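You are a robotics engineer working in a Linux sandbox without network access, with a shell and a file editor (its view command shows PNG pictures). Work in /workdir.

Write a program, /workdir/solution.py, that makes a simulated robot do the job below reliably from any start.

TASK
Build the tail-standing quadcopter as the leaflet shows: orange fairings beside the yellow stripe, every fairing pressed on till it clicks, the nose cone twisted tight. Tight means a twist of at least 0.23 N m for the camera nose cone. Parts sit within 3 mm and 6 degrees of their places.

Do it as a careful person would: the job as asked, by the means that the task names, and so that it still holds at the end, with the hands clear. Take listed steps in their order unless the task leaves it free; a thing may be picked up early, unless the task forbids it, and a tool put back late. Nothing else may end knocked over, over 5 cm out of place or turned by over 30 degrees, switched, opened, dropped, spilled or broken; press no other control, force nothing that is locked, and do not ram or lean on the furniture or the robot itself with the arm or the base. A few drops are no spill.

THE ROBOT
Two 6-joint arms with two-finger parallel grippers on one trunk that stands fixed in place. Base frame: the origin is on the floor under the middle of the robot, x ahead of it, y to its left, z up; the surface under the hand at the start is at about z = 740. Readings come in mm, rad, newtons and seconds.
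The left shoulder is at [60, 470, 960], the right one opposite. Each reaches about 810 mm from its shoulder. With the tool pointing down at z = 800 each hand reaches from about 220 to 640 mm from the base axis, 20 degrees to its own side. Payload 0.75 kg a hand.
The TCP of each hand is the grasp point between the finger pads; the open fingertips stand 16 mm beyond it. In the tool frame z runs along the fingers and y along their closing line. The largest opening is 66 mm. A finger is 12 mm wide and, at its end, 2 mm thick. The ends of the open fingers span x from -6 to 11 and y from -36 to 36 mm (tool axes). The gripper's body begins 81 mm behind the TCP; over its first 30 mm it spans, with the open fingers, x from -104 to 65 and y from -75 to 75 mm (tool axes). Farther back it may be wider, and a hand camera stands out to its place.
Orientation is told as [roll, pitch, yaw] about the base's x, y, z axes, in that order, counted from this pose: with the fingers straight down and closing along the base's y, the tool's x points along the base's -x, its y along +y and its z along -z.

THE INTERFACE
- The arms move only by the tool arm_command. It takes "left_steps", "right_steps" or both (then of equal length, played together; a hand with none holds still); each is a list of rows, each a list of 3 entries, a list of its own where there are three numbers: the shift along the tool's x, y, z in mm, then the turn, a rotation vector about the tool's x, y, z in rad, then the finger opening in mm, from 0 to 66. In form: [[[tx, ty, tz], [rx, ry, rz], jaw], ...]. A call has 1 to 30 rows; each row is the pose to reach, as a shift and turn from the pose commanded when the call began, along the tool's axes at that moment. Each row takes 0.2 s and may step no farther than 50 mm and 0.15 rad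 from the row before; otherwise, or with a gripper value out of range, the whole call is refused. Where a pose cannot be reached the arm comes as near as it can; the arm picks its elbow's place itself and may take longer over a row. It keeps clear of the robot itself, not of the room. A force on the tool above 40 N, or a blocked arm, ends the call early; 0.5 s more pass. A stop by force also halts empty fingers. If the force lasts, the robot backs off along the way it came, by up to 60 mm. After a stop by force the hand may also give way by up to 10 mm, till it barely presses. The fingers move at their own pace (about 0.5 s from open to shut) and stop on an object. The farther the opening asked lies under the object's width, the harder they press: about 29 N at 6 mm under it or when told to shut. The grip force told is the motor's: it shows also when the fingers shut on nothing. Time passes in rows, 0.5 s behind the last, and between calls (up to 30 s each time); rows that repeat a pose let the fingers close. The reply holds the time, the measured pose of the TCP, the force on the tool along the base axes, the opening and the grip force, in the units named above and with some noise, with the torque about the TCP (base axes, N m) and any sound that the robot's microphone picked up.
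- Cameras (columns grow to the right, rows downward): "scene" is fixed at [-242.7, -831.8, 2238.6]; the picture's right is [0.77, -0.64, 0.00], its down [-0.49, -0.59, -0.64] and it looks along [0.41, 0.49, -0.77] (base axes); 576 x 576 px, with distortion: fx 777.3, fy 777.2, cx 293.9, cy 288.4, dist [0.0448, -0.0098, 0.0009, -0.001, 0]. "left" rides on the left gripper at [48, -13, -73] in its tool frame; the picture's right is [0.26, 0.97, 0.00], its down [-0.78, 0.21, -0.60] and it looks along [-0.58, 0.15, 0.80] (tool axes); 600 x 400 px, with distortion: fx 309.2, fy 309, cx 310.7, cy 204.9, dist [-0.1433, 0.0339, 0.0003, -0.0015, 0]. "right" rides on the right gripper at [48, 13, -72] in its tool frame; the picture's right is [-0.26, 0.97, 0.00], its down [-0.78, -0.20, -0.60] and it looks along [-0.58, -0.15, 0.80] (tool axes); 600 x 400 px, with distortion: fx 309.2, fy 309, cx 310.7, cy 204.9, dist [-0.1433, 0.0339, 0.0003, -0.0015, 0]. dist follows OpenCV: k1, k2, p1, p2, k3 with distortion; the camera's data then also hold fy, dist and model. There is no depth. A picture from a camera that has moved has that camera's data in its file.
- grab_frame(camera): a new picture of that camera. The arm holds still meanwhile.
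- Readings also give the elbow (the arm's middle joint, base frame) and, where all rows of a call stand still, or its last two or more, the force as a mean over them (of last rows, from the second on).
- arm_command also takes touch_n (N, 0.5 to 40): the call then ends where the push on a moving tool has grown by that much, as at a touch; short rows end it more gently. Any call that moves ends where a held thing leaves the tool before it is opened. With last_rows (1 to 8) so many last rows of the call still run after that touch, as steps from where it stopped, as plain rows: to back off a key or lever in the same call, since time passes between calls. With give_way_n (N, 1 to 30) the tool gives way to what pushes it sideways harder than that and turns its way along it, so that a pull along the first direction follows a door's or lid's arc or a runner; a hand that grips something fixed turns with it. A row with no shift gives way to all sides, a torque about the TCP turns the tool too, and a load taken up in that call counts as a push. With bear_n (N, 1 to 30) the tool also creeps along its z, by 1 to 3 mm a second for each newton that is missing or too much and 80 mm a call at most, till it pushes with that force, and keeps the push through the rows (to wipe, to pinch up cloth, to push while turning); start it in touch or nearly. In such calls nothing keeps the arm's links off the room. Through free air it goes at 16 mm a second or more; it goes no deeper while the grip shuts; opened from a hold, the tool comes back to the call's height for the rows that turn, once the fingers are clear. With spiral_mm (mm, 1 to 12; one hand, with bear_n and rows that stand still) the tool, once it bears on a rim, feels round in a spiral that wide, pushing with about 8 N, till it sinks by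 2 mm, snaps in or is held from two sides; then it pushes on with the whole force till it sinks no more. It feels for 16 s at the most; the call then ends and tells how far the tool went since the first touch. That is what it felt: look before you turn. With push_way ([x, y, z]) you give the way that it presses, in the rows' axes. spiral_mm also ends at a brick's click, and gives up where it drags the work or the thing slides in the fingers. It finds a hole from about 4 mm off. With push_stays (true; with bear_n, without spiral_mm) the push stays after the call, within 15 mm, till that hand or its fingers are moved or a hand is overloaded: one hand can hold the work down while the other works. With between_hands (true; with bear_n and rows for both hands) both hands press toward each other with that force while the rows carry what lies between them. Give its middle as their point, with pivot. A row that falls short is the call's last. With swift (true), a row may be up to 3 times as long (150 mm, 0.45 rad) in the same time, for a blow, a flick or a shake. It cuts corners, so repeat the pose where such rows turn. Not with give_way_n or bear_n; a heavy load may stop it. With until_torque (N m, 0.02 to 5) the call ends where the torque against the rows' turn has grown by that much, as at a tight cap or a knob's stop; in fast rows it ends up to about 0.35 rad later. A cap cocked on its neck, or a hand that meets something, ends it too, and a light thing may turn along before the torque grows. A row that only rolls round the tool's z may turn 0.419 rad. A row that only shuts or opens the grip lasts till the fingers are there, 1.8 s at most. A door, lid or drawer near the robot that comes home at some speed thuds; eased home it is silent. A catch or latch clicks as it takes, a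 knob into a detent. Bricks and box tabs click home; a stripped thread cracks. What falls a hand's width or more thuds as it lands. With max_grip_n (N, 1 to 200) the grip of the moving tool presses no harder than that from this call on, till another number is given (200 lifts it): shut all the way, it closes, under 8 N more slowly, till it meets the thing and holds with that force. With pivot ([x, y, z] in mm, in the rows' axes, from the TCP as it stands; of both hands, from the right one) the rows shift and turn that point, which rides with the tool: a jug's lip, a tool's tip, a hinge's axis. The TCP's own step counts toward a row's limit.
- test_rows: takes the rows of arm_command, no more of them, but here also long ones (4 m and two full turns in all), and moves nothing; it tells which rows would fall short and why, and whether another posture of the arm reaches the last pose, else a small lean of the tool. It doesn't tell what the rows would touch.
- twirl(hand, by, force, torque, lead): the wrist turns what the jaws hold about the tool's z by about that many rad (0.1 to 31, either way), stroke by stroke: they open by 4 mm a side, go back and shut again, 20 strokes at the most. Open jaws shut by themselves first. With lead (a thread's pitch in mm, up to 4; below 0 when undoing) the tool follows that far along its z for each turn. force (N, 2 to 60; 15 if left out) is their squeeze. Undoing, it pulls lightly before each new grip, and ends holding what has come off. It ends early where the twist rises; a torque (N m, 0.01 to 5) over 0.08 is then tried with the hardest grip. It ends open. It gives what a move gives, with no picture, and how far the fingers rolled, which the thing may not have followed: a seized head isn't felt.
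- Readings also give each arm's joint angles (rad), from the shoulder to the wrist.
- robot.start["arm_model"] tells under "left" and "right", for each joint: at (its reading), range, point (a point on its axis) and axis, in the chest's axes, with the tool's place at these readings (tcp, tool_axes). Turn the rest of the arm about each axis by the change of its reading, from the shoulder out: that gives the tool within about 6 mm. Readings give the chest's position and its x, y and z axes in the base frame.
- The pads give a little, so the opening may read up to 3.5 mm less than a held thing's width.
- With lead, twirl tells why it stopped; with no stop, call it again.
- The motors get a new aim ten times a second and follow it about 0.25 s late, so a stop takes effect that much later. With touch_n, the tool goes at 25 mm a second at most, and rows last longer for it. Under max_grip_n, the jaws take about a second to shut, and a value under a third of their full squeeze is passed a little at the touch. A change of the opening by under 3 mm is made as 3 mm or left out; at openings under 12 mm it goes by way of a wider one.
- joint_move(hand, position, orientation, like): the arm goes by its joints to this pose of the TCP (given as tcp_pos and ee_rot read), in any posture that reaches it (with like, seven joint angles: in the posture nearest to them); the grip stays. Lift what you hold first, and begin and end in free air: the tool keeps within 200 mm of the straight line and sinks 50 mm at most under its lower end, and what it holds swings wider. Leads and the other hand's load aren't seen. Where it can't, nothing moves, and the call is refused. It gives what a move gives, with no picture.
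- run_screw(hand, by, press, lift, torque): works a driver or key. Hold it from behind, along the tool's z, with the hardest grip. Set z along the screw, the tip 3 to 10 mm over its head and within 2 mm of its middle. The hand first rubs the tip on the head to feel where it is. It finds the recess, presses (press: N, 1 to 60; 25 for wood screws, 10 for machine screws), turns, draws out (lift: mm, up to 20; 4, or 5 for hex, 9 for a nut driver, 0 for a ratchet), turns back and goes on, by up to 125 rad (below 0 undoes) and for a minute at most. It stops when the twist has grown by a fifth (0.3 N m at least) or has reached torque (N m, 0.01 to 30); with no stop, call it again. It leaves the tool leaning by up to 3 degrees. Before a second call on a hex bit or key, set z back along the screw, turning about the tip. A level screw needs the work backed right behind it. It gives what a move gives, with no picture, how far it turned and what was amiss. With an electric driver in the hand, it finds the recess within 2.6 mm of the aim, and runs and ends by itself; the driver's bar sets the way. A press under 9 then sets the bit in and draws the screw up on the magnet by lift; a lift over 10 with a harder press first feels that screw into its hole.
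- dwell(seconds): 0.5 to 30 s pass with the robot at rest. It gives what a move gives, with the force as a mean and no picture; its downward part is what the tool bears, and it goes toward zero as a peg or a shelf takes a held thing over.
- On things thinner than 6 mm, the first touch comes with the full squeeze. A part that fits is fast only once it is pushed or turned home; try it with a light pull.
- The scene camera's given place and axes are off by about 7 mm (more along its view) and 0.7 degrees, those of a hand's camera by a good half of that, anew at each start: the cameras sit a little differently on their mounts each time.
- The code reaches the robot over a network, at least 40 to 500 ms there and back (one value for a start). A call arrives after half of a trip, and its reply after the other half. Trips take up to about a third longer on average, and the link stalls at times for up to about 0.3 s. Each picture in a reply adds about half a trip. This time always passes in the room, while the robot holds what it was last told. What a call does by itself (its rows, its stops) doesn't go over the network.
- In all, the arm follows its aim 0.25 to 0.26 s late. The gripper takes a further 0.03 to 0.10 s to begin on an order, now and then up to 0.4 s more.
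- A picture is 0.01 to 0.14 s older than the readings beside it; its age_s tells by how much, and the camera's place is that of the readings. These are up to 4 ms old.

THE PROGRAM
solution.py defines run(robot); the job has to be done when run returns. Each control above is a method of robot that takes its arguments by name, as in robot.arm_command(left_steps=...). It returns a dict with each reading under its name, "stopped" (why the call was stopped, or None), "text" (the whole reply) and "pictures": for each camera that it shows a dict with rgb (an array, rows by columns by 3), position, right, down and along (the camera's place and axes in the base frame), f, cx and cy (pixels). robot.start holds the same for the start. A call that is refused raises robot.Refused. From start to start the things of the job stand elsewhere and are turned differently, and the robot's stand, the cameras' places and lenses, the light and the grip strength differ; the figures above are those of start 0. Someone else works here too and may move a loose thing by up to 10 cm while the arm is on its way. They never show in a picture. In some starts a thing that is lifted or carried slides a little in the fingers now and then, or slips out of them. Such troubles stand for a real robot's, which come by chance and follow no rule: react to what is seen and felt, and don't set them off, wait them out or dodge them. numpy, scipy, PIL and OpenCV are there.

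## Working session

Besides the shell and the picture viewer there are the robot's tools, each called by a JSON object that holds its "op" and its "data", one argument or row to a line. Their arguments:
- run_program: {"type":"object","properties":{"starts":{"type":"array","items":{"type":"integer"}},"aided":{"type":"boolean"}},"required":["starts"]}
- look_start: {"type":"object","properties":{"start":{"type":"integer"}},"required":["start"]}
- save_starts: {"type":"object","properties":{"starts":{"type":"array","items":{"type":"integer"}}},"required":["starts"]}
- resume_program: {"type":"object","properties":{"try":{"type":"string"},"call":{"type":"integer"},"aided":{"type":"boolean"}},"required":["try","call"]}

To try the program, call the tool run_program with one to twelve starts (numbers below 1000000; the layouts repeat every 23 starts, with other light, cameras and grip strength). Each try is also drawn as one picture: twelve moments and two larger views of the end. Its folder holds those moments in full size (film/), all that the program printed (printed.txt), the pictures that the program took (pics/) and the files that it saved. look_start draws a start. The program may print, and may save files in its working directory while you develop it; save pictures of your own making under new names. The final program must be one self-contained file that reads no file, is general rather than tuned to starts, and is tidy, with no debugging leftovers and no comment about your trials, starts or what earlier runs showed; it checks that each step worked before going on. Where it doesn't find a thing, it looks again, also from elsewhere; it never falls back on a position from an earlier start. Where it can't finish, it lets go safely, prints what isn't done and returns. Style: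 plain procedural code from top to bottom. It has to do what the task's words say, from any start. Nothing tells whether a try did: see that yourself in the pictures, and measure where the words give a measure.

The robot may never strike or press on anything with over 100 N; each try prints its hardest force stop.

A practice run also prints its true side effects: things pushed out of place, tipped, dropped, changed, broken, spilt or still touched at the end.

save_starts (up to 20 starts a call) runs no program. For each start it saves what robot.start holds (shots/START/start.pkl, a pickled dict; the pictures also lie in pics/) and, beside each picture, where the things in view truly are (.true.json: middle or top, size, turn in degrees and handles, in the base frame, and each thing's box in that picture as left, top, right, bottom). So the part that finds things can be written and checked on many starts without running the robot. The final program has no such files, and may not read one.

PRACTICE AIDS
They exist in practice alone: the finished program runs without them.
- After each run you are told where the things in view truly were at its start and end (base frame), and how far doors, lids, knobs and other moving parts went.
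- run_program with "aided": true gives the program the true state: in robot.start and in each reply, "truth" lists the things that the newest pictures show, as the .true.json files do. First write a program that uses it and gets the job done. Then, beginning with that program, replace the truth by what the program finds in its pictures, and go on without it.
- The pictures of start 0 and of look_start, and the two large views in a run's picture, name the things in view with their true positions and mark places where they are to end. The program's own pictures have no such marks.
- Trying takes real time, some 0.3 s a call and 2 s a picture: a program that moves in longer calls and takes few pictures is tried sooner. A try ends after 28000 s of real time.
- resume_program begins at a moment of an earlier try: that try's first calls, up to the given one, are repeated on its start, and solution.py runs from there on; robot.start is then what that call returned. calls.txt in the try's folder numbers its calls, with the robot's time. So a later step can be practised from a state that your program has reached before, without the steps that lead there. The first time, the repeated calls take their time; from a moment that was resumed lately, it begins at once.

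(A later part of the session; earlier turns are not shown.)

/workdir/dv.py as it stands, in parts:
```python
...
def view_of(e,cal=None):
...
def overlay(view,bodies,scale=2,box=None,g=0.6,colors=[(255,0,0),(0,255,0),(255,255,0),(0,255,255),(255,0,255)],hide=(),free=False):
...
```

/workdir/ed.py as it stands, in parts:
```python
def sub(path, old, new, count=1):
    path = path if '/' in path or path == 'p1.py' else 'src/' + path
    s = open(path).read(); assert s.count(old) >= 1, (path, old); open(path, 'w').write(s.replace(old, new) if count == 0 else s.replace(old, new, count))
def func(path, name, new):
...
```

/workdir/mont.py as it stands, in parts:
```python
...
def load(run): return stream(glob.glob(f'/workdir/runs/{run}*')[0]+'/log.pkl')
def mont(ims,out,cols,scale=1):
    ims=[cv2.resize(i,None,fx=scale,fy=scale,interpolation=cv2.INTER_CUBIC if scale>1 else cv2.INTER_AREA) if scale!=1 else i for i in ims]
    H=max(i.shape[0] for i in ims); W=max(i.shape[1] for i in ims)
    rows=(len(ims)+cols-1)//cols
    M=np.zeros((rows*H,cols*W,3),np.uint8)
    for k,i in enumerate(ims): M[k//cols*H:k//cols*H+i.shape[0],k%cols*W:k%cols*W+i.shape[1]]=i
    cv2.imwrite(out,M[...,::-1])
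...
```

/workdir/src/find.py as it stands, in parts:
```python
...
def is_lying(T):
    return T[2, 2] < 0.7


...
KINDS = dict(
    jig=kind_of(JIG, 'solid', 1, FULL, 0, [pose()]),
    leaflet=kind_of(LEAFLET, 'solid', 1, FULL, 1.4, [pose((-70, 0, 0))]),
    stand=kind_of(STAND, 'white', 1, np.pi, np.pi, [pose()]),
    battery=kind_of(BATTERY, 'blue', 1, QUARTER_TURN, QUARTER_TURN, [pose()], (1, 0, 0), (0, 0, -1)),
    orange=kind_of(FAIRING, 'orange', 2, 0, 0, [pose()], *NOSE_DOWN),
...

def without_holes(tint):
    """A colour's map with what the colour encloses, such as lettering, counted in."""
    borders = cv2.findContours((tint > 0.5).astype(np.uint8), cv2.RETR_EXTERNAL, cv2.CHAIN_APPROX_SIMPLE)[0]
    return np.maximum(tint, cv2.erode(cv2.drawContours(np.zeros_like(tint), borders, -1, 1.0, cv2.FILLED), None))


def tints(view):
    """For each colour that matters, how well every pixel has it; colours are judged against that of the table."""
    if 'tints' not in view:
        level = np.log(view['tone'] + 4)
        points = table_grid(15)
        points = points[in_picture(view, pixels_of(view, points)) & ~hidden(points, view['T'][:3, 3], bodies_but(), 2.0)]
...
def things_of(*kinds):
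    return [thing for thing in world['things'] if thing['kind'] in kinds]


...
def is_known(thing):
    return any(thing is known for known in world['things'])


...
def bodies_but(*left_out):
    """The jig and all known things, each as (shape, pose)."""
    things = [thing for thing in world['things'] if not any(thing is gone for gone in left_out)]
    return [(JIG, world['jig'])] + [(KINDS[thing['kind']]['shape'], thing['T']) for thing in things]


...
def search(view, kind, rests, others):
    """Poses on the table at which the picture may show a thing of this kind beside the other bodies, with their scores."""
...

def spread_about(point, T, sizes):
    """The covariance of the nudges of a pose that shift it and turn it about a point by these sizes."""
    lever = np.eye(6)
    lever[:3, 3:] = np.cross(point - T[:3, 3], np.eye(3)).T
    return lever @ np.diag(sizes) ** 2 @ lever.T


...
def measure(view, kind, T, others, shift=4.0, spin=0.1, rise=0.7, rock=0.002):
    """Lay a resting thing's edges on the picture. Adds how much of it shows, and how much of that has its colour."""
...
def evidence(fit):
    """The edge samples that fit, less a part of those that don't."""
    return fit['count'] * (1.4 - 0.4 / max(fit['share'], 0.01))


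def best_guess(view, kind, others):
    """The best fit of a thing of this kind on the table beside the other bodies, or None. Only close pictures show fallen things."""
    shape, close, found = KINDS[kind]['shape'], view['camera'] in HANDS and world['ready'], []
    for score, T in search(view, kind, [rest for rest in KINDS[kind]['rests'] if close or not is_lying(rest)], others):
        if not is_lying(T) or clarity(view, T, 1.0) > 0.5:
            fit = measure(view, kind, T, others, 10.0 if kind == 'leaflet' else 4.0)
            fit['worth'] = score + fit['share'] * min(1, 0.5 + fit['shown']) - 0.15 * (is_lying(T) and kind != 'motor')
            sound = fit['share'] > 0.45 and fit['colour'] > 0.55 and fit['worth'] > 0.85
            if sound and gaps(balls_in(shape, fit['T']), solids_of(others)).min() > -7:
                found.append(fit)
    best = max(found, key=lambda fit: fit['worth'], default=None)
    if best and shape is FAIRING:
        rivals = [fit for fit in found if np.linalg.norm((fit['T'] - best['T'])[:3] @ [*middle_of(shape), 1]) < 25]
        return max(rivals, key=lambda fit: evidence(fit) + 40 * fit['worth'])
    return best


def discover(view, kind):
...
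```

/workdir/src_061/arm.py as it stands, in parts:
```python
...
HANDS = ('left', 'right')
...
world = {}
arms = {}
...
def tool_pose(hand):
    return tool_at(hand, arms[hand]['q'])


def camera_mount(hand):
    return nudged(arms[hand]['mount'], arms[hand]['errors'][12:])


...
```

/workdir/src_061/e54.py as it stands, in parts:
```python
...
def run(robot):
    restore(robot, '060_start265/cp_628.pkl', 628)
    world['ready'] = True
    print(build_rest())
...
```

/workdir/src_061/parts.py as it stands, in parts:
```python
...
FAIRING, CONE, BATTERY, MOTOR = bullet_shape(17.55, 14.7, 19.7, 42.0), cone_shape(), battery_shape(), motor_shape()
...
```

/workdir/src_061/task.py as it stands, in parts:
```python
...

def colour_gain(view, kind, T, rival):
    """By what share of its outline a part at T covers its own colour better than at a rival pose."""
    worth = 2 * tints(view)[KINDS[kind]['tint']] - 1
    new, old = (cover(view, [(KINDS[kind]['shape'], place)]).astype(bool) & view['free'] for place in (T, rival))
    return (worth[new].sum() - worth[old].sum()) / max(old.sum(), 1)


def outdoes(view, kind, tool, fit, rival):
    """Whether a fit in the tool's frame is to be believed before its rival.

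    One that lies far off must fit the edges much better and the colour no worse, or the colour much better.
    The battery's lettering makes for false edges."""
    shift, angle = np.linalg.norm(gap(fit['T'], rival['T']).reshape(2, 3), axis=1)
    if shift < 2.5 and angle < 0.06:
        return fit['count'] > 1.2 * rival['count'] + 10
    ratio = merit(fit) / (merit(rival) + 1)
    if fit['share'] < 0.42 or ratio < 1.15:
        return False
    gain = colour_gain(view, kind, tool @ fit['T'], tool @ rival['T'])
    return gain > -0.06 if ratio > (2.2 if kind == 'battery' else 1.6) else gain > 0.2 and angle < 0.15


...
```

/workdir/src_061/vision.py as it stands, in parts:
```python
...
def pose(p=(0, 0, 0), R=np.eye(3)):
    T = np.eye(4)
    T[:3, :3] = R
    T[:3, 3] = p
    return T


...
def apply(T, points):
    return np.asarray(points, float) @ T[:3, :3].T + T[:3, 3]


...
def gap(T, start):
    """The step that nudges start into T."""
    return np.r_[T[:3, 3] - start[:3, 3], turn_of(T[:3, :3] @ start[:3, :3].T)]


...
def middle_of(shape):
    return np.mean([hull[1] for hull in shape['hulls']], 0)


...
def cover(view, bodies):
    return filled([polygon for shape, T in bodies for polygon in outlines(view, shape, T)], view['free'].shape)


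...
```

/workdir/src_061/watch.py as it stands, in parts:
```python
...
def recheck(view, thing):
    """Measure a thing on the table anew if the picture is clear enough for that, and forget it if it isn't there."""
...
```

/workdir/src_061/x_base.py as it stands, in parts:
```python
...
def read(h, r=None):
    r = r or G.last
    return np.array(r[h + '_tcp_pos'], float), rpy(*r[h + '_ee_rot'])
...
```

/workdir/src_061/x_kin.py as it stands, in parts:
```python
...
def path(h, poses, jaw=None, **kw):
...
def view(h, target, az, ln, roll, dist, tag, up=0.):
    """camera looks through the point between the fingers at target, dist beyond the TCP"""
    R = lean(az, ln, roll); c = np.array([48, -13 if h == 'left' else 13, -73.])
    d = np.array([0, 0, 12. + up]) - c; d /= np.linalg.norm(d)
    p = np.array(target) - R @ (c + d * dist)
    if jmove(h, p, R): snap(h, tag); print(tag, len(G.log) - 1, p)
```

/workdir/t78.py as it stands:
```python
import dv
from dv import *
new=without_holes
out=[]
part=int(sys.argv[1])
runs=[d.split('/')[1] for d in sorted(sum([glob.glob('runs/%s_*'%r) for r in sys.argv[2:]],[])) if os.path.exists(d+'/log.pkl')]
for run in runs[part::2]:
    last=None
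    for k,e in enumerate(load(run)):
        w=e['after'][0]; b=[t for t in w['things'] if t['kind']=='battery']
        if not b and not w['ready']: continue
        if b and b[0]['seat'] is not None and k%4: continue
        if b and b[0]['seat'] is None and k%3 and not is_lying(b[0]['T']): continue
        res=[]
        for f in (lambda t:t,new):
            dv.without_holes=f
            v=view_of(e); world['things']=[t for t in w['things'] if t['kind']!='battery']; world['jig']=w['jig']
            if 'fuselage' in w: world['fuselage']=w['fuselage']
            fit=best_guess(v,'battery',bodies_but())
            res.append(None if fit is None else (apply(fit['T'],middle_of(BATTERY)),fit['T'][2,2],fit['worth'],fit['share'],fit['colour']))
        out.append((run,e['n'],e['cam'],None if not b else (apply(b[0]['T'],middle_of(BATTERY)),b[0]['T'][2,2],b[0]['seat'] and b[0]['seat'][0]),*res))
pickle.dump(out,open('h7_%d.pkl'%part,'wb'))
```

```bash
cd /workdir; cat > t80.py <<'E'
from dv import *
ims=[]
for run,n in [('060_start264',98),('060_start267',219),('060_start263',410),('060_start265',632),('060_start261',500),('060_start269',486),('060_start262',301),('060_start267',235),('060_start271',31)]:
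    e=[e for e in load(run) if e['n']==n][0]; w=e['after'][0]; b=[t for t in w['things'] if t['kind']=='battery'][0]
    v=view_of(e); world['things']=[t for t in w['things'] if t['kind']!='battery']; world['jig']=w['jig']
    O=bodies_but(); print(run,n)
    for s,T in search(v,'battery',[r for r in KINDS['battery']['rests']],O):
        f=measure(v,'battery',T,O); wv=s+f['share']*min(1,0.5+f['shown'])-0.15*is_lying(T)
        if wv>0.85 and f['share']>0.45: print('   s %.2f worth %.2f z %.1f share %.2f count %.0f ev %.0f shown %.2f col %.2f'%(s,wv,f['T'][2,2],f['share'],f['count'],evidence(f),f['shown'],f['colour']),apply(f['T'],middle_of(BATTERY)))
    f=measure(v,'battery',b['T'],O); print('   TRUE share %.2f count %.0f shown %.2f'%(f['share'],f['count'],f['shown']))
    fit=best_guess(v,'battery',O)
    im=overlay(v,[(BATTERY,fit['T'])],3,box=(apply(b['T'],middle_of(BATTERY)),160,160)); cv2.putText(im,str(n),(5,20),0,0.7,(255,255,0),2); ims.append(cv2.resize(im,(400,400)))
mont(ims,'v/a.png',5)
E
python3 t80.py
```

```text
060_start264 98
   s 0.74 worth 1.37 z -0.0 share 0.78 count 160 ev 142 shown 0.94 col 1.00 [ 699.03 -158.74  753.98]
   s 0.59 worth 1.17 z 1.0 share 0.58 count 61 ev 43 shown 0.77 col 0.98 [ 675.78 -155.14  777.12]
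   s 0.57 worth 1.21 z 1.0 share 0.79 count 85 ev 76 shown 0.69 col 0.99 [ 673.47 -156.9   776.79]
   TRUE share 0.57 count 86 shown 0.66
060_start267 219
   s 0.62 worth 1.14 z 0.0 share 0.66 count 168 ev 134 shown 0.99 col 0.99 [ 734.43 -189.5   753.26]
   s 0.56 worth 1.12 z 0.0 share 0.71 count 164 ev 137 shown 0.95 col 1.00 [ 762.17 -198.89  753.53]
   s 0.55 worth 0.92 z 1.0 share 0.51 count 73 ev 45 shown 0.84 col 1.00 [ 710.62 -182.29  777.31]
   s 0.53 worth 0.96 z 1.0 share 0.58 count 89 ev 63 shown 0.80 col 0.93 [ 706.92 -184.8   776.79]
   s 0.53 worth 1.02 z 1.0 share 0.49 count 87 ev 50 shown 0.80 col 0.98 [ 706.8  -184.74  776.62]
   s 0.53 worth 1.04 z 1.0 share 0.51 count 91 ev 56 shown 0.78 col 0.97 [ 707.59 -185.    776.73]
   s 0.53 worth 0.96 z 1.0 share 0.58 count 88 ev 62 shown 0.78 col 0.97 [ 706.8  -184.75  776.85]
   s 0.53 worth 0.95 z 1.0 share 0.57 count 87 ev 61 shown 0.80 col 0.93 [ 707.46 -184.94  776.63]
   s 0.52 worth 1.02 z 1.0 share 0.50 count 89 ev 53 shown 0.78 col 0.97 [ 707.61 -184.96  776.68]
   TRUE share 0.44 count 71 shown 0.61
060_start263 410
   s 0.37 worth 0.98 z 0.0 share 0.76 count 140 ev 122 shown 0.65 col 1.00 [ 729.83 -112.8   753.62]
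   s 0.26 worth 0.92 z 1.0 share 0.66 count 118 ev 93 shown 0.51 col 0.94 [ 707.58 -118.61  777.42]
   TRUE share 0.56 count 90 shown 0.42
060_start265 632
   s 0.55 worth 1.05 z 0.0 share 0.65 count 190 ev 149 shown 1.00 col 0.89 [ 593.97 -240.88  751.88]
   s 0.52 worth 0.96 z 0.0 share 0.58 count 170 ev 121 shown 1.00 col 0.91 [ 590.26 -250.13  752.55]
   s 0.51 worth 1.07 z 0.0 share 0.71 count 206 ev 172 shown 1.00 col 0.90 [ 594.46 -240.9   750.94]
   s 0.28 worth 0.88 z 1.0 share 0.59 count 85 ev 62 shown 0.63 col 0.61 [ 532.9  -239.55  776.79]
   TRUE share 0.82 count 238 shown 1.00
060_start261 500
   s 0.55 worth 1.19 z 0.0 share 0.79 count 177 ev 158 shown 0.82 col 0.89 [ 661.3  -103.34  751.48]
   s 0.38 worth 0.95 z 1.0 share 0.56 count 116 ev 80 shown 0.72 col 0.89 [ 643.78 -121.63  776.2 ]
   s 0.38 worth 1.05 z -1.0 share 0.82 count 155 ev 142 shown 0.64 col 0.89 [ 647.33 -119.57  777.63]
   s 0.38 worth 0.94 z -1.0 share 0.71 count 136 ev 113 shown 0.69 col 0.96 [ 647.43 -118.4   776.91]
   s 0.38 worth 0.94 z 1.0 share 0.56 count 116 ev 80 shown 0.69 col 0.96 [ 644.03 -121.36  776.02]
   TRUE share 0.81 count 175 shown 0.76
060_start269 486
   s 0.51 worth 1.07 z -0.0 share 0.71 count 151 ev 127 shown 0.79 col 0.98 [ 659.28 -144.69  754.43]
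   s 0.35 worth 0.91 z -1.0 share 0.83 count 79 ev 73 shown 0.36 col 0.96 [ 643.26 -136.09  776.87]
   TRUE share 0.82 count 115 shown 0.47
060_start262 301
   s 0.80 worth 1.26 z 1.0 share 0.61 count 160 ev 119 shown 0.99 col 0.98 [ 689.81 -169.27  776.55]
   s 0.78 worth 1.37 z 1.0 share 0.59 count 155 ev 112 shown 0.99 col 0.96 [ 690.23 -169.32  776.78]
   s 0.77 worth 1.40 z 1.0 share 0.62 count 163 ev 123 shown 0.99 col 0.97 [ 689.05 -169.25  777.08]
   s 0.77 worth 1.23 z 1.0 share 0.61 count 158 ev 118 shown 0.99 col 0.97 [ 686.84 -169.16  777.07]
   s 0.77 worth 1.41 z 1.0 share 0.63 count 164 ev 126 shown 0.99 col 0.96 [ 686.65 -169.15  777.62]
   s 0.77 worth 1.28 z 1.0 share 0.67 count 160 ev 128 shown 0.98 col 0.98 [ 705.83 -174.45  775.94]
   s 0.76 worth 1.23 z 1.0 share 0.62 count 159 ev 119 shown 0.99 col 0.98 [ 688.06 -169.2   776.86]
   s 0.76 worth 1.36 z 1.0 share 0.75 count 196 ev 170 shown 0.99 col 0.98 [ 695.53 -171.16  774.31]
   s 0.75 worth 1.43 z 1.0 share 0.68 count 175 ev 142 shown 0.99 col 0.98 [ 695.39 -171.19  775.79]
   s 0.75 worth 1.46 z 1.0 share 0.71 count 176 ev 147 shown 0.98 col 0.95 [ 704.69 -171.77  778.04]
   s 0.69 worth 1.30 z 1.0 share 0.61 count 155 ev 116 shown 0.98 col 0.98 [ 696.21 -173.32  775.9 ]
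   s 0.60 worth 1.13 z 1.0 share 0.68 count 158 ev 128 shown 1.00 col 0.99 [ 705.31 -168.12  773.33]
   TRUE share 0.74 count 191 shown 0.99
060_start267 235
   s 0.64 worth 1.20 z 1.0 share 0.56 count 102 ev 70 shown 0.76 col 0.99 [ 726.85 -188.49  777.18]
   s 0.63 worth 1.60 z 1.0 share 0.96 count 185 ev 182 shown 0.82 col 0.95 [ 716.09 -187.1   774.18]
   s 0.63 worth 1.36 z -1.0 share 0.88 count 135 ev 128 shown 0.70 col 0.95 [ 703.43 -183.2   777.77]
   s 0.63 worth 1.45 z -1.0 share 0.97 count 143 ev 141 shown 0.66 col 0.98 [ 723.67 -188.99  778.19]
   s 0.62 worth 1.16 z -1.0 share 0.69 count 102 ev 84 shown 0.67 col 0.96 [ 725.01 -188.06  777.78]
   s 0.61 worth 1.17 z 1.0 share 0.56 count 103 ev 71 shown 0.76 col 0.99 [ 727.87 -188.72  776.97]
   s 0.60 worth 1.42 z -1.0 share 0.97 count 143 ev 141 shown 0.68 col 0.95 [ 724.14 -189.1   778.07]
   s 0.56 worth 1.37 z 1.0 share 0.80 count 152 ev 137 shown 0.81 col 0.96 [ 705.55 -184.44  777.09]
   s 0.55 worth 1.37 z 1.0 share 0.83 count 158 ev 145 shown 0.80 col 0.94 [ 703.41 -183.2   777.67]
   s 0.51 worth 1.20 z -1.0 share 0.84 count 129 ev 119 shown 0.74 col 0.95 [ 705.11 -184.29  777.19]
   s 0.49 worth 1.29 z 1.0 share 0.80 count 151 ev 136 shown 0.81 col 0.96 [ 705.86 -184.52  777.03]
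   s 0.48 worth 1.13 z -1.0 share 0.80 count 119 ev 107 shown 0.69 col 0.99 [ 733.46 -189.02  775.91]
   s 0.48 worth 1.01 z -1.0 share 0.68 count 112 ev 91 shown 0.73 col 0.99 [ 712.42 -180.7   775.75]
   s 0.45 worth 1.08 z -1.0 share 0.78 count 117 ev 103 shown 0.68 col 0.98 [ 723.7  -185.66  778.13]
   s 0.43 worth 0.97 z 1.0 share 0.54 count 98 ev 64 shown 0.75 col 0.99 [ 728.74 -190.55  776.81]
   s 0.43 worth 0.94 z -0.0 share 0.66 count 193 ev 153 shown 1.00 col 1.00 [ 741.79 -200.67  753.92]
   TRUE share 0.42 count 78 shown 0.80
060_start271 31
   s 0.67 worth 1.12 z 1.0 share 0.46 count 113 ev 59 shown 0.97 col 0.99 [ 673.31 -202.86  776.44]
   s 0.66 worth 1.30 z 1.0 share 0.79 count 207 ev 184 shown 0.97 col 0.98 [ 672.15 -200.03  779.31]
   s 0.65 worth 1.20 z 1.0 share 0.70 count 184 ev 152 shown 0.97 col 0.98 [ 670.76 -201.11  778.89]
   s 0.65 worth 1.18 z 1.0 share 0.68 count 179 ev 145 shown 0.99 col 0.99 [ 673.49 -202.39  776.51]
   s 0.64 worth 1.14 z 1.0 share 0.65 count 176 ev 139 shown 0.99 col 0.99 [ 671.91 -204.11  776.21]
   s 0.52 worth 0.98 z -0.0 share 0.61 count 175 ev 131 shown 1.00 col 1.00 [ 689.61 -227.53  753.87]
   s 0.45 worth 0.90 z 0.0 share 0.59 count 173 ev 125 shown 1.00 col 1.00 [ 718.41 -259.08  753.63]
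   TRUE share 0.21 count 58 shown 0.99
```

View /workdir/v/a.png

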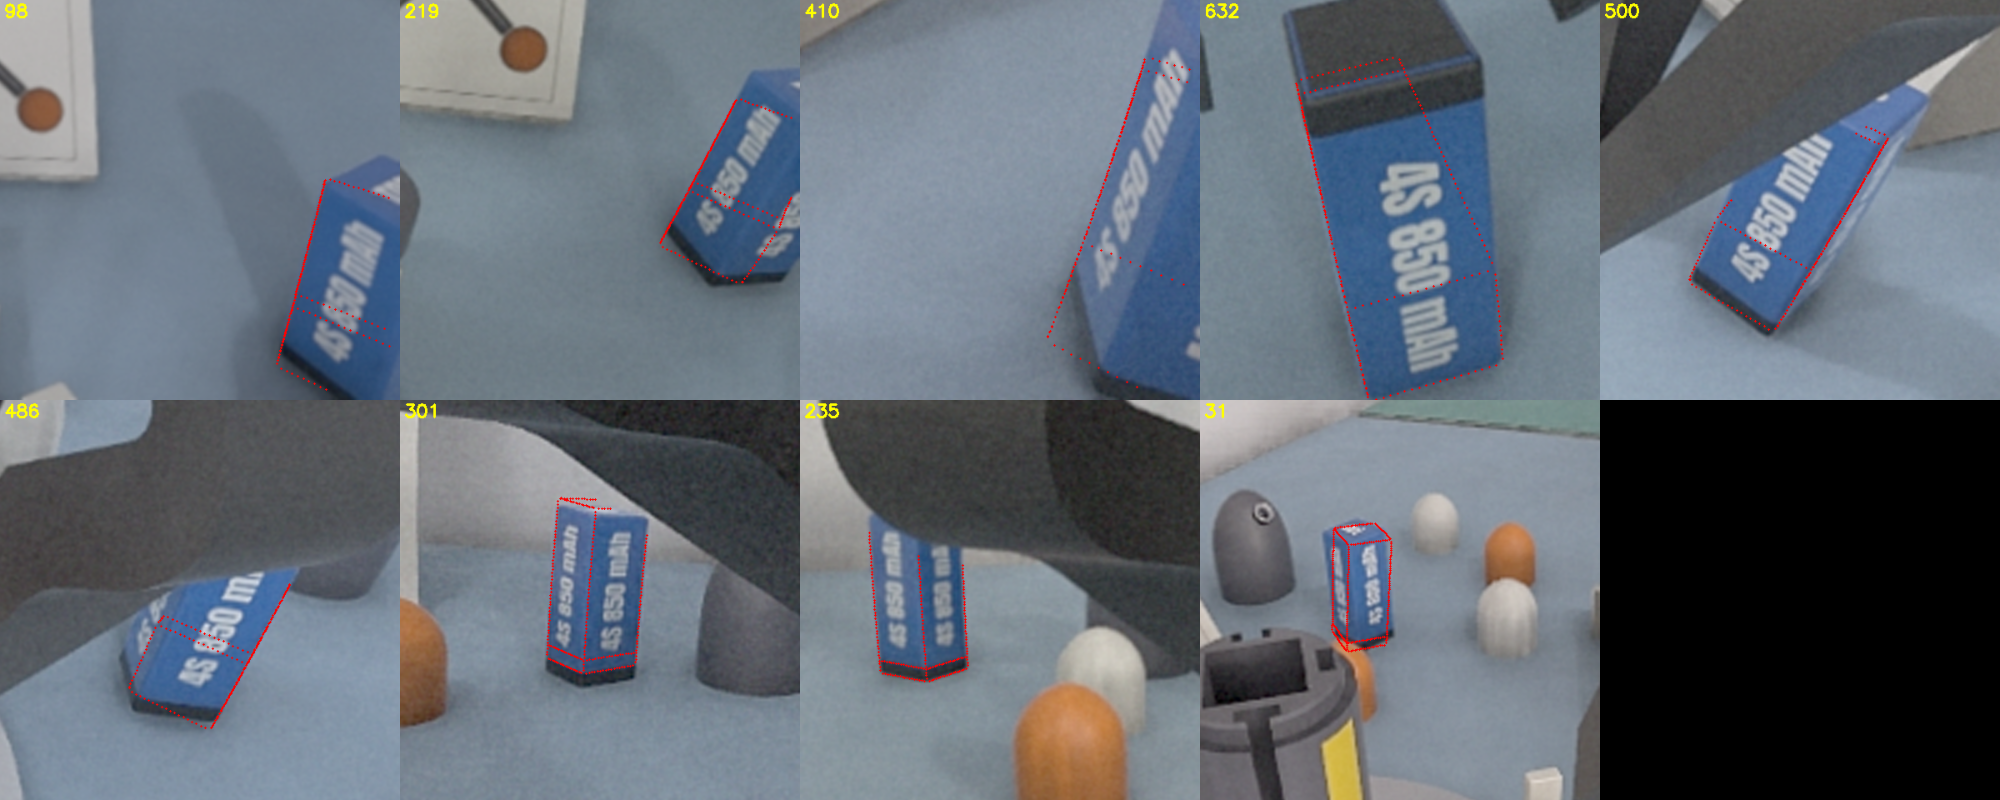

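```bash
cd /workdir; python3 - <<'E'
from ed import *
func('find.py','without_holes','''def without_holes(tint):
    """A colour's map with what its patches span, such as lettering on them, counted in."""
    full, square = np.zeros_like(tint), np.ones((5, 5), np.uint8)
    patches = cv2.dilate((tint > 0.5).astype(np.uint8), square)
    for border in cv2.findContours(patches, cv2.RETR_EXTERNAL, cv2.CHAIN_APPROX_SIMPLE)[0]:
        if cv2.contourArea(border) > 100:
            span = cv2.erode(cv2.fillConvexPoly(np.zeros_like(tint), cv2.convexHull(border), 1.0), square)
            if (span * tint).sum() > 0.4 * span.sum():
                full += span
    return np.minimum(tint + full, 1)
''')
sub('find.py','''def spread_about(''','''def colour_gain(view, kind, T, rival):
    """By what share of its outline a part at T covers its own colour better than at a rival pose."""
    worth = 2 * tints(view)[KINDS[kind]['tint']] - 1
    new, old = (cover(view, [(KINDS[kind]['shape'], place)]).astype(bool) & view['free'] for place in (T, rival))
    return (worth[new].sum() - worth[old].sum()) / max(old.sum(), 1)


def spread_about(''')
s=open('/workdir/src/task.py').read()
a=s.index('def colour_gain'); b=s.index('def outdoes')
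open('/workdir/src/task.py','w').write(s[:a]+s[b:])
sub('find.py','''        return max(rivals, key=lambda fit: evidence(fit) + 40 * fit['worth'])
''','''        return max(rivals, key=lambda fit: evidence(fit) + 40 * fit['worth'])
    if best and shape is BATTERY:
        return max(found, key=lambda fit: fit['worth'] + 3 * colour_gain(view, kind, fit['T'], best['T']))
''')
E
python3 t80.py | grep -v "^   s" ; sed -i 's/for f in (lambda t:t,new)/for f in (new,)/; s/\*res))/res[0],res[0]))/' t78.py; cp h7_0.pkl h8_0.pkl; cp h7_1.pkl h8_1.pkl; (timeout 500 python3 t78.py 0 060 061 & timeout 500 python3 t78.py 1 060 061; wait); cat > t79.py <<'E'
import pickle,numpy as np,collections
np.set_printoptions(suppress=True,linewidth=200,precision=2)
L=lambda p:pickle.load(open('/workdir/%s_0.pkl'%p,'rb'))+pickle.load(open('/workdir/%s_1.pkl'%p,'rb'))
def cls(k,r):
    if r is None: return 'none'
    if k is None: return 'found?'
    return 'ok' if np.linalg.norm(k[0]-r[0])<15 and abs(k[1]-r[1])<0.3 else 'off' if abs(k[1]-r[1])<0.3 else 'BAD'
C=collections.Counter()
for (run,n,c,k,a,_),(_,_,_,_,_,b) in zip(L('h8'),L('h7')):
    key=(c=='scene',k and k[2],cls(k,a),cls(k,b)); C[key]+=1
    if (cls(k,b) in('BAD','found?') or (cls(k,a)=='ok' and cls(k,b)!='ok')) and not (k and k[2]): print(run,n,c,k and np.r_[k[:2]],'|',a and np.r_[a],'|',b and np.r_[b])
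for k in sorted(C,key=str): print(k,C[k])
E
python3 t79.py
```

```text
060_start264 98
   TRUE share 0.57 count 86 shown 0.66
060_start267 219
   TRUE share 0.44 count 71 shown 0.61
060_start263 410
   TRUE share 0.56 count 90 shown 0.42
060_start265 632
   TRUE share 0.82 count 238 shown 1.00
060_start261 500
   TRUE share 0.81 count 175 shown 0.76
060_start269 486
   TRUE share 0.82 count 115 shown 0.47
060_start262 301
   TRUE share 0.74 count 191 shown 0.99
060_start267 235
   TRUE share 0.42 count 78 shown 0.80
060_start271 31
   TRUE share 0.21 count 58 shown 0.99
060_start261 130 left [ 646.63 -123.44  775.04    1.  ] | None | [ 700.55 -184.19  754.67    0.02    0.88    0.57    1.  ]
060_start263 410 right [ 702.   -122.37  778.28    1.  ] | None | [ 729.64 -112.84  754.47   -0.      1.      0.77    1.  ]
060_start265 464 right [295.14  56.82 776.01   1.  ] | [302.59  53.85 777.94   1.     0.95   0.77   0.76] | None
060_start265 592 right None | None | [351.9   73.33 752.5   -0.01   0.97   0.58   0.86]
060_start265 599 scene None | None | [348.76  64.7  776.65   1.     0.97   0.48   0.92]
060_start265 632 right [ 570.52 -240.29  775.75    1.  ] | None | [ 594.46 -240.9   750.94    0.02    1.07    0.71    0.91]
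060_start265 646 right None | None | [ 563.35 -237.51  776.48    1.      1.11    0.5     0.95]
060_start265 648 scene None | None | [ 562.6  -235.04  776.33   -1.      1.42    0.87    0.91]
060_start265 650 right None | None | [ 561.55 -239.94  777.63   -1.      1.18    0.54    0.96]
060_start265 652 right None | None | [ 566.78 -237.23  775.52   -1.      1.33    0.63    0.96]
060_start265 656 right None | None | [ 566.58 -237.17  774.99   -1.      1.55    0.87    0.97]
061_start265 630 right [ 570.84 -240.14  774.82   -1.  ] | None | [ 594.14 -240.2   752.84   -0.06    0.9     0.65    0.74]
061_start265 634 right [ 567.9  -237.13  775.37   -1.  ] | [ 568.18 -237.25  775.47   -1.      1.18    0.88    0.62] | [ 567.46 -213.3   752.17   -0.03    1.32    0.71    1.  ]
061_start265 649 right None | None | [ 584.29 -241.37  749.74   -0.01    1.4     0.74    1.  ]
061_start265 653 right None | None | [ 583.48 -241.35  750.83   -0.01    1.34    0.61    1.  ]
061_start265 655 right None | None | [ 583.   -239.48  751.64   -0.01    1.4     0.71    1.  ]
061_start265 657 right None | None | [ 583.1  -238.8   751.01   -0.01    1.38    0.77    0.97]
061_start265 659 right None | None | [ 584.98 -240.92  750.38   -0.01    1.5     0.8     1.  ]
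061_start265 661 right None | None | [ 581.71 -240.19  751.62   -0.05    1.15    0.52    0.96]
061_start265 663 right None | None | [ 582.56 -242.28  752.56   -0.02    1.61    0.87    1.  ]
061_start265 678 right None | None | [ 681.59 -218.66  776.22   -1.      1.06    0.52    1.  ]
061_start265 687 right None | None | [ 583.22 -241.62  750.86   -0.01    1.24    0.59    1.  ]
061_start265 689 right None | None | [ 582.86 -239.39  751.39   -0.01    1.39    0.74    1.  ]
061_start265 697 right None | None | [ 582.78 -242.24  752.32   -0.02    1.66    0.93    1.  ]
061_start265 723 right None | None | [ 582.52 -239.51  750.45   -0.03    1.11    0.55    0.93]
060_start264 122 left [ 675.72 -154.4   777.2     1.  ] | None | [ 688.68 -174.76  754.11   -0.02    1.14    0.86    0.91]
060_start266 105 right [ 644.55 -157.83  775.32    1.  ] | None | [ 666.75 -161.82  754.15    0.02    0.92    0.94    1.  ]
060_start269 99 right [ 637.63 -133.86  774.05    1.  ] | None | [ 638.29 -135.98  774.58   -1.      0.93    0.49    1.  ]
060_start271 438 right [ 651.95 -210.76  775.05    1.  ] | None | [ 675.63 -223.77  754.23   -0.      1.11    0.68    1.  ]
060_start271 629 right [ 649.25 -211.4   776.43    1.  ] | [ 667.37 -229.15  752.76    0.04    0.98    0.79    0.68] | [ 675.83 -234.62  753.2    -0.03    1.15    0.76    1.  ]
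(False, 'bay', 'none', 'none') 40
(False, 'hand', 'none', 'BAD') 2
(False, 'hand', 'none', 'none') 11
(False, 'hand', 'none', 'off') 1
(False, 'hand', 'off', 'BAD') 1
(False, 'hand', 'off', 'off') 2
(False, None, 'BAD', 'BAD') 1
(False, None, 'BAD', 'ok') 2
(False, None, 'none', 'BAD') 8
(False, None, 'none', 'found?') 17
(False, None, 'none', 'none') 289
(False, None, 'none', 'off') 10
(False, None, 'none', 'ok') 27
(False, None, 'off', 'off') 2
(False, None, 'off', 'ok') 1
(False, None, 'ok', 'BAD') 1
(False, None, 'ok', 'none') 1
(False, None, 'ok', 'ok') 121
(True, None, 'none', 'found?') 2
(True, None, 'none', 'none') 2
(True, None, 'off', 'off') 1
(True, None, 'ok', 'ok') 10
```

View /workdir/v/a.png

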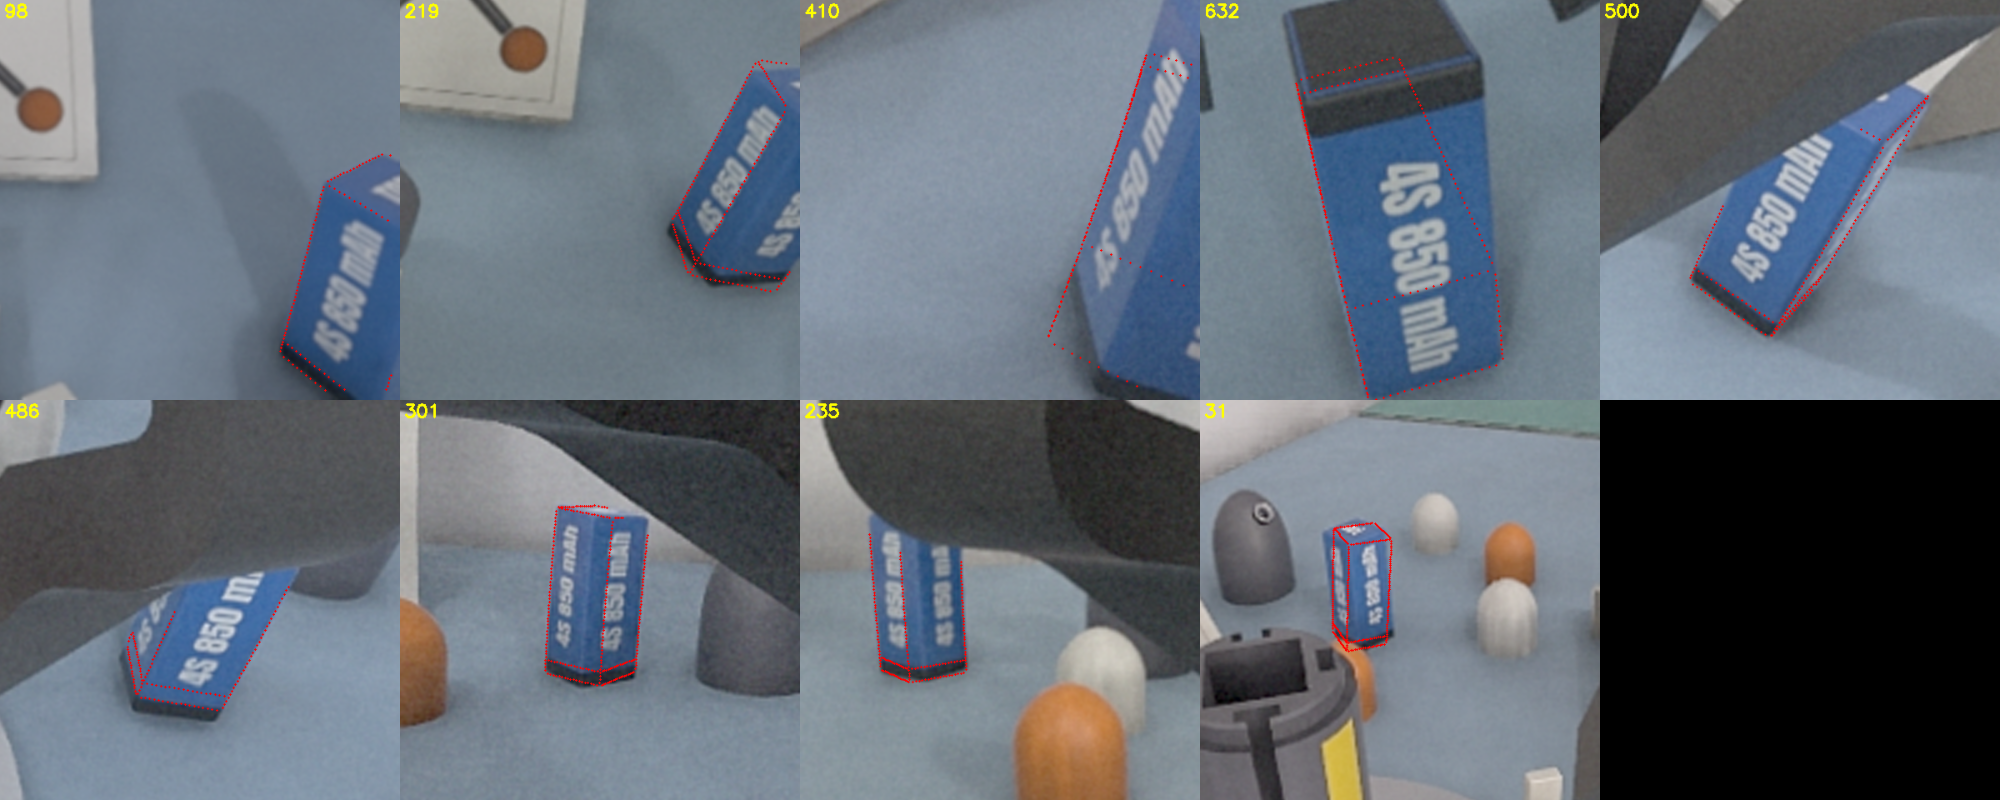

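```bash
cd /workdir; python3 - <<'E'
from ed import *
sub('find.py',"- 0.15 * (is_lying(T) and kind != 'motor')","- doubt * is_lying(T)")
sub('find.py',"""view['camera'] in HANDS and world['ready'], []
""","""view['camera'] in HANDS and world['ready'], []
    doubt = dict(motor=0.0, battery=0.5).get(kind, 0.15)
""")
E
(timeout 500 python3 t78.py 0 060 061 & timeout 500 python3 t78.py 1 060 061; wait); python3 t79.py; cat t74.py
```

```text
060_start265 464 right [295.14  56.82 776.01   1.  ] | [302.59  53.85 777.94   1.     0.95   0.77   0.76] | None
060_start265 599 scene None | None | [348.76  64.7  776.65   1.     0.97   0.48   0.92]
060_start265 646 right None | None | [ 563.35 -237.51  776.48    1.      1.11    0.5     0.95]
060_start265 648 scene None | None | [ 562.6  -235.04  776.33   -1.      1.42    0.87    0.91]
060_start265 650 right None | None | [ 561.55 -239.94  777.63   -1.      1.18    0.54    0.96]
060_start265 652 right None | None | [ 566.78 -237.23  775.52   -1.      1.33    0.63    0.96]
060_start265 656 right None | None | [ 566.58 -237.17  774.99   -1.      1.55    0.87    0.97]
061_start265 649 right None | None | [ 584.29 -241.37  749.74   -0.01    1.05    0.74    1.  ]
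061_start265 653 right None | None | [ 583.48 -241.35  750.83   -0.01    0.99    0.61    1.  ]
061_start265 655 right None | None | [ 583.   -239.48  751.64   -0.01    1.05    0.71    1.  ]
061_start265 657 right None | None | [ 583.1  -238.8   751.01   -0.01    1.03    0.77    0.97]
061_start265 659 right None | None | [ 584.98 -240.92  750.38   -0.01    1.15    0.8     1.  ]
061_start265 663 right None | None | [ 582.56 -242.28  752.56   -0.02    1.26    0.87    1.  ]
061_start265 687 right None | None | [ 583.22 -241.62  750.86   -0.01    0.89    0.59    1.  ]
061_start265 689 right None | None | [ 582.86 -239.39  751.39   -0.01    1.04    0.74    1.  ]
061_start265 697 right None | None | [ 582.78 -242.24  752.32   -0.02    1.31    0.93    1.  ]
061_start265 748 right [ 581.66 -242.08  752.27   -0.02] | [ 581.64 -242.07  752.3    -0.02    0.86    0.78    0.61] | None
(False, 'bay', 'none', 'none') 40
(False, 'hand', 'none', 'none') 14
(False, 'hand', 'off', 'none') 1
(False, 'hand', 'off', 'off') 2
(False, None, 'BAD', 'ok') 3
(False, None, 'none', 'found?') 13
(False, None, 'none', 'none') 296
(False, None, 'none', 'off') 11
(False, None, 'none', 'ok') 31
(False, None, 'off', 'off') 2
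(False, None, 'off', 'ok') 1
(False, None, 'ok', 'none') 2
(False, None, 'ok', 'ok') 121
(True, None, 'none', 'found?') 2
(True, None, 'none', 'none') 2
(True, None, 'off', 'off') 1
(True, None, 'ok', 'ok') 10
from dv import *
import time
t0=time.time(); N=0
for d in sorted(sum([glob.glob('runs/%s_*'%r) for r in sys.argv[1:]],[])):
    if not os.path.exists(d+'/log.pkl'): continue
    run=d.split('/')[1]
    ns={int(l.split()[0]):l for l in open(d+'/notes.txt') if ' held ' in l and 'held up' not in l and '!!' not in l}
    for e in load(run):
        if e['n'] not in ns or e['cam'] not in HANDS: continue
        h=e['cam']; v=view_of(e); th=arms[h]['held']; th2=e['after'][1][h]['held']
        if not th or not th2: continue
        regard_held.__globals__["look"]=lambda hand: v
        g0=th['grip']; LOG.pop('notes',None); regard_held(h); N+=1
        off=gap(th['grip'],th2['grip'])
        if np.linalg.norm(off[:3])>2.5 or np.linalg.norm(off[3:])>0.06:
            print(th['kind'][:3],run.replace('_start','/')+'/%d'%e['n'],'d%.0f a%.2f'%(np.linalg.norm(off[:3]),np.linalg.norm(off[3:])),'old',*ns[e['n']].split()[-2:],'new %.2f %.0f'%LOG['notes'][-1][1][-2:],flush=True)
print(N,time.time()-t0)
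```

```bash
cd /workdir; sed "s/if not th or not th2: continue/if not th or not th2 or th['kind']!='battery': continue/" t74.py > t81.py; (timeout 550 python3 t81.py 060 061 058 057 056 > o1.txt & timeout 550 python3 t81.py 055 054 052 051 050 048 046 > o2.txt; wait); cat o1.txt o2.txt
```

```text
bat 060/265/521 d22 a0.01 old 0.70 142.51 new 0.86 151
bat 060/265/523 d22 a0.02 old 0.63 135.77 new 0.83 139
bat 060/265/528 d24 a0.12 old 0.50 110.24 new 0.78 117
bat 060/265/534 d31 a0.03 old 0.63 127.33 new 0.80 116
68 18.718137741088867
bat 048/239/560 d4 a0.07 old 0.55 68.69 new 0.88 113
112 37.57992506027222
```

```bash
cd /workdir; cat > t82.py <<'E'
# replay recheck of the battery on the table: flips and losses
from dv import *
N=0
for d in sorted(sum([glob.glob('runs/%s_*'%r) for r in sys.argv[1:]],[])):
    if not os.path.exists(d+'/log.pkl'): continue
    run=d.split('/')[1]
    for e in load(run):
        if e['cam'] not in HANDS: continue
        b2=[t for t in e['after'][0]['things'] if t['kind']=='battery']
        v=view_of(e); b=things_of('battery')
        if not b or b[0]['seat'] is not None: continue
        b=b[0]; T0=b['T']; recheck(v,b); N+=1
        if not is_known(b):
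            if b2 and np.linalg.norm(gap(b2[0]['T'],T0)[:3])<15: print(run,e['n'],'now gone')
        elif not b2: print(run,e['n'],'now kept',b['seen_in']==-1,b['fit']['share'],b['fit']['colour'])
        elif b['T'][:3,2]@b2[0]['T'][:3,2]<0.5: print(run,e['n'],'FLIP')
        elif np.linalg.norm(gap(b2[0]['T'],b['T'])[:3])>6 and b2[0]['seat'] is None: print(run,e['n'],'differs',gap(b2[0]['T'],b['T']),b['seen_in']==-1,round(b['fit']['share'],2),round(b2[0]['fit']['share'],2))
print(N)
E
(timeout 500 python3 t82.py 060 061 > o1.txt & timeout 500 python3 t82.py 058 057 056 055 > o2.txt; wait); cat o1.txt o2.txt
```

```text
060_start261 7 differs [18.58  2.52  0.69 -0.   -0.    0.54] True 0.57 0.87
060_start261 30 differs [ 5.76 -7.56  0.3   0.    0.    0.  ] False 0.79 0.79
060_start261 32 differs [ 6.11  6.72 -1.01 -0.   -0.   -0.02] True 0.58 0.79
060_start261 34 differs [ 2.75  5.86  1.1  -0.   -0.   -0.07] True 0.63 0.79
060_start261 44 differs [ 4.79  4.84  0.27 -0.   -0.    0.17] True 0.61 0.79
060_start261 259 differs [-10.72   1.11   3.25  -0.     0.     0.33] True 0.67 0.73
060_start261 261 now gone
060_start261 365 differs [-6.96  0.29  3.54  0.    0.    0.32] True 0.75 0.73
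060_start261 373 differs [-6.34  0.28  2.04  0.    0.    0.3 ] True 0.83 0.73
060_start261 378 differs [-5.94  0.38  2.94  0.    0.    0.32] True 0.74 0.73
060_start261 414 now gone
060_start261 474 now gone
060_start262 11 differs [-7.16  2.5  -0.1   0.   -0.   -0.08] True 0.55 0.89
060_start262 21 differs [-11.01   7.98   3.02   0.    -0.    -0.06] True 0.86 0.89
060_start262 154 differs [-5.1   0.57  3.22  0.   -0.   -0.02] True 0.6 0.7
060_start262 234 differs [-5.24  0.53  3.16  0.   -0.   -0.06] True 0.72 0.7
060_start262 380 now gone
060_start263 7 differs [-42.31  -2.9   -3.     0.     0.    -0.35] True 0.4 0.9
060_start263 30 differs [ 9.71 -5.74  0.14  0.    0.    0.  ] False 0.81 0.81
060_start263 32 differs [11.18 10.69 -0.63  0.   -0.01  0.11] True 0.8 0.81
060_start263 48 differs [-7.76 -6.36 -0.41  0.   -0.   -0.07] True 0.39 0.81
060_start263 198 now gone
060_start263 210 now gone
060_start263 230 differs [-6.86  0.98  4.48  0.   -0.   -0.19] True 0.71 0.58
060_start263 251 now gone
060_start264 8 differs [-5.27  8.92 -2.59  0.    0.   -0.17] True 0.37 0.72
060_start264 256 differs [ 9.23  2.03  3.08 -0.    0.    0.02] True 0.69 0.7
060_start264 285 differs [ 8.3  -0.11  0.05  0.   -0.   -0.29] True 0.63 0.78
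060_start264 296 differs [-7.9   3.32  0.1   0.   -0.    0.39] True 0.73 0.78
060_start264 372 now gone
060_start265 8 now gone
060_start265 33 differs [-5.03 -7.04  1.25 -0.   -0.   -0.33] True 0.72 0.81
060_start265 592 now kept True 0.41164573059245546 0.73
060_start265 608 FLIP
060_start265 610 FLIP
060_start265 627 FLIP
060_start265 630 FLIP
060_start265 632 FLIP
060_start265 665 FLIP
060_start265 667 FLIP
060_start266 8 differs [10.69 -5.86  2.53 -0.   -0.    0.29] True 0.35 0.74
060_start266 10 differs [-4.56  3.88  2.34  0.    0.    0.  ] False 0.74 0.74
060_start266 12 differs [ 9.5  -0.61 -0.4  -0.   -0.    0.41] True 0.66 0.74
060_start266 33 differs [-5.59  6.07  0.15  0.    0.    0.  ] False 0.93 0.93
060_start266 312 now gone
060_start266 452 now gone
060_start266 459 now gone
060_start267 8 differs [31.19 13.29  1.82 -0.    0.    0.08] True 0.41 0.68
060_start267 12 differs [-6.77 -2.58 -0.25 -0.    0.   -0.23] True 0.51 0.68
060_start267 34 differs [-5.14  4.26 -0.62  0.    0.    0.  ] False 0.75 0.75
060_start267 105 differs [-8.52 -2.48  1.36 -0.    0.   -0.1 ] True 0.81 0.75
060_start267 118 differs [-6.75 -4.07 -0.08 -0.    0.   -0.11] True 0.67 0.75
060_start267 130 differs [-5.08 -5.72 -2.12 -0.    0.   -0.12] True 0.78 0.75
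060_start267 139 differs [-9.79 -3.36  1.61 -0.    0.    0.  ] True 0.65 0.75
060_start267 207 differs [-9.6  -2.78  2.72 -0.    0.   -0.02] True 0.73 0.75
060_start267 228 differs [-10.37  -3.03   2.77  -0.     0.    -0.02] True 0.69 0.75
060_start267 241 differs [-9.84 -4.64  0.06 -0.   -0.   -0.05] True 0.82 0.75
060_start267 272 differs [-8.47 -3.17  4.2   0.    0.    0.2 ] True 0.56 0.42
060_start267 288 differs [-8.5  -3.45  4.19  0.    0.    0.23] True 0.68 0.42
060_start267 309 differs [ -1.52 -10.15   2.81  -0.     0.    -0.32] True 0.83 0.42
060_start267 316 differs [  1.12 -11.66   2.69  -0.     0.    -0.31] True 0.69 0.42
060_start267 344 differs [-9.32 -2.61  4.16 -0.    0.    0.13] True 0.78 0.42
060_start267 354 differs [-10.06  -2.04   3.48  -0.     0.     0.14] True 0.74 0.42
060_start267 356 differs [-9.86 -2.05  3.36 -0.    0.    0.13] True 0.75 0.42
060_start267 358 differs [-9.61 -2.13  3.44 -0.   -0.    0.14] True 0.73 0.42
060_start267 360 differs [-10.02  -1.78   3.65  -0.     0.     0.14] True 0.73 0.42
060_start267 362 differs [-9.69 -2.06  3.28  0.   -0.    0.13] True 0.72 0.42
060_start267 366 differs [-8.35 -2.71  4.45  0.    0.    0.21] True 0.69 0.42
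060_start267 491 differs [-9.18 -2.59  3.99 -0.    0.    0.14] True 0.79 0.42
060_start267 499 differs [-8.84 -2.74  2.49  0.   -0.    0.13] True 0.7 0.42
060_start267 508 differs [-9.07 -2.61  4.53  0.    0.    0.18] True 0.73 0.42
060_start269 7 differs [ 7.14 -8.19 -0.07 -0.   -0.    0.19] True 0.54 0.77
060_start269 11 differs [-10.83   6.79   0.52  -0.    -0.     0.01] True 0.74 0.77
060_start269 19 differs [-4.9   7.44  1.95  0.   -0.    0.13] True 0.71 0.77
060_start269 121 differs [ 7.12 -3.43 -4.76  0.    0.   -0.1 ] True 0.66 0.86
060_start269 311 differs [-7.23 -0.3   3.04 -0.    0.   -0.15] True 0.67 0.68
060_start269 375 now gone
060_start270 7 FLIP
060_start270 30 differs [-4.74  4.6  -0.1   0.    0.    0.  ] False 0.83 0.83
060_start270 424 now gone
060_start271 20 now gone
060_start271 22 differs [ 5.45  4.24  0.03 -0.   -0.    0.12] True 0.48 0.81
060_start271 31 now gone
060_start271 44 differs [ 1.14  6.22 -0.78 -0.   -0.    0.05] True 0.81 0.87
060_start271 111 differs [ 4.89 -2.52 -2.49 -0.    0.    0.31] True 0.77 0.87
060_start271 322 differs [-11.66   2.89   1.44  -0.     0.    -0.25] True 0.56 0.85
060_start271 334 differs [-1.6  12.83  0.85  0.    0.    0.03] True 0.66 0.85
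060_start271 481 now gone
1288
34
```

```bash
cd /workdir; cat > t82.py <<'E'
import dv
from dv import *
new=without_holes; N=0
for d in sorted(sum([glob.glob('runs/%s_*'%r) for r in sys.argv[2:]],[]))[int(sys.argv[1])::2]:
    if not os.path.exists(d+'/log.pkl'): continue
    run=d.split('/')[1]
    seen={int(l.split()[0]) for l in open(d+'/notes.txt') if ' recheck ' in l or ' gone ' in l or ' found ' in l}
    for e in load(run):
        if e['cam'] not in HANDS or e['n'] not in seen: continue
        res=[]
        for f in (lambda t:t,new):
            dv.without_holes=f
            v=view_of(e); b=things_of('battery')
            for h in HANDS: arms[h]['errors']=e['after'][1][h]['errors']
            world['jig']=e['after'][0]['jig']; v['T']=tool_pose(e['cam'])@camera_mount(e['cam'])
            if not b or b[0]['seat'] is not None: break
            b=b[0]; T0=b['T']; recheck(v,b); res.append((is_known(b),b['seen_in']==-1,b['T'][:3,2]@T0[:3,2]<0.5,b['fit']['share'],b['fit']['colour']))
        if len(res)<2: continue
        N+=1
        if res[0][:3]!=res[1][:3] or res[1][2]: print(run,e['n'],np.array(res[0],float),np.array(res[1],float),'known after' if any(t['kind']=='battery' for t in e['after'][0]['things']) else 'gone after')
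print(N)
E
(timeout 550 python3 t82.py 0 060 061 058 057 056 055 054 052 048 046 > o1.txt & timeout 550 python3 t82.py 1 060 061 058 057 056 055 054 052 048 046 > o2.txt; wait); cat o1.txt o2.txt
```

```text
048_start240 49 [0.   0.   0.   0.73 0.72] [1.   1.   0.   0.51 0.74] known after
060_start263 48 [0.   0.   0.   0.81 0.71] [1.   1.   0.   0.39 0.7 ] known after
060_start265 592 [0.   0.   0.   0.8  0.69] [1.   1.   0.   0.41 0.73] gone after
060_start265 608 [1.  1.  1.  0.8 0.5] [1.   1.   1.   0.8  0.77] known after
060_start265 610 [1.   1.   1.   0.75 0.5 ] [1.   1.   1.   0.75 0.75] known after
060_start265 627 [1.   1.   1.   0.7  0.56] [1.   1.   1.   0.7  0.76] known after
060_start265 630 [1.   1.   1.   0.94 0.51] [1.   1.   1.   0.94 0.74] known after
060_start265 632 [1.   1.   1.   0.84 0.56] [1.   1.   1.   0.84 0.77] known after
060_start265 665 [1.   1.   1.   0.83 0.52] [1.   1.   1.   0.83 0.72] known after
060_start265 667 [1.   1.   1.   0.81 0.54] [1.   1.   1.   0.81 0.76] known after
060_start267 48 [1.   0.   0.   0.75 0.72] [1.   1.   0.   0.38 0.75] known after
061_start265 630 [1.   1.   1.   0.88 0.51] [1.   1.   1.   0.88 0.74] known after
715
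721
```

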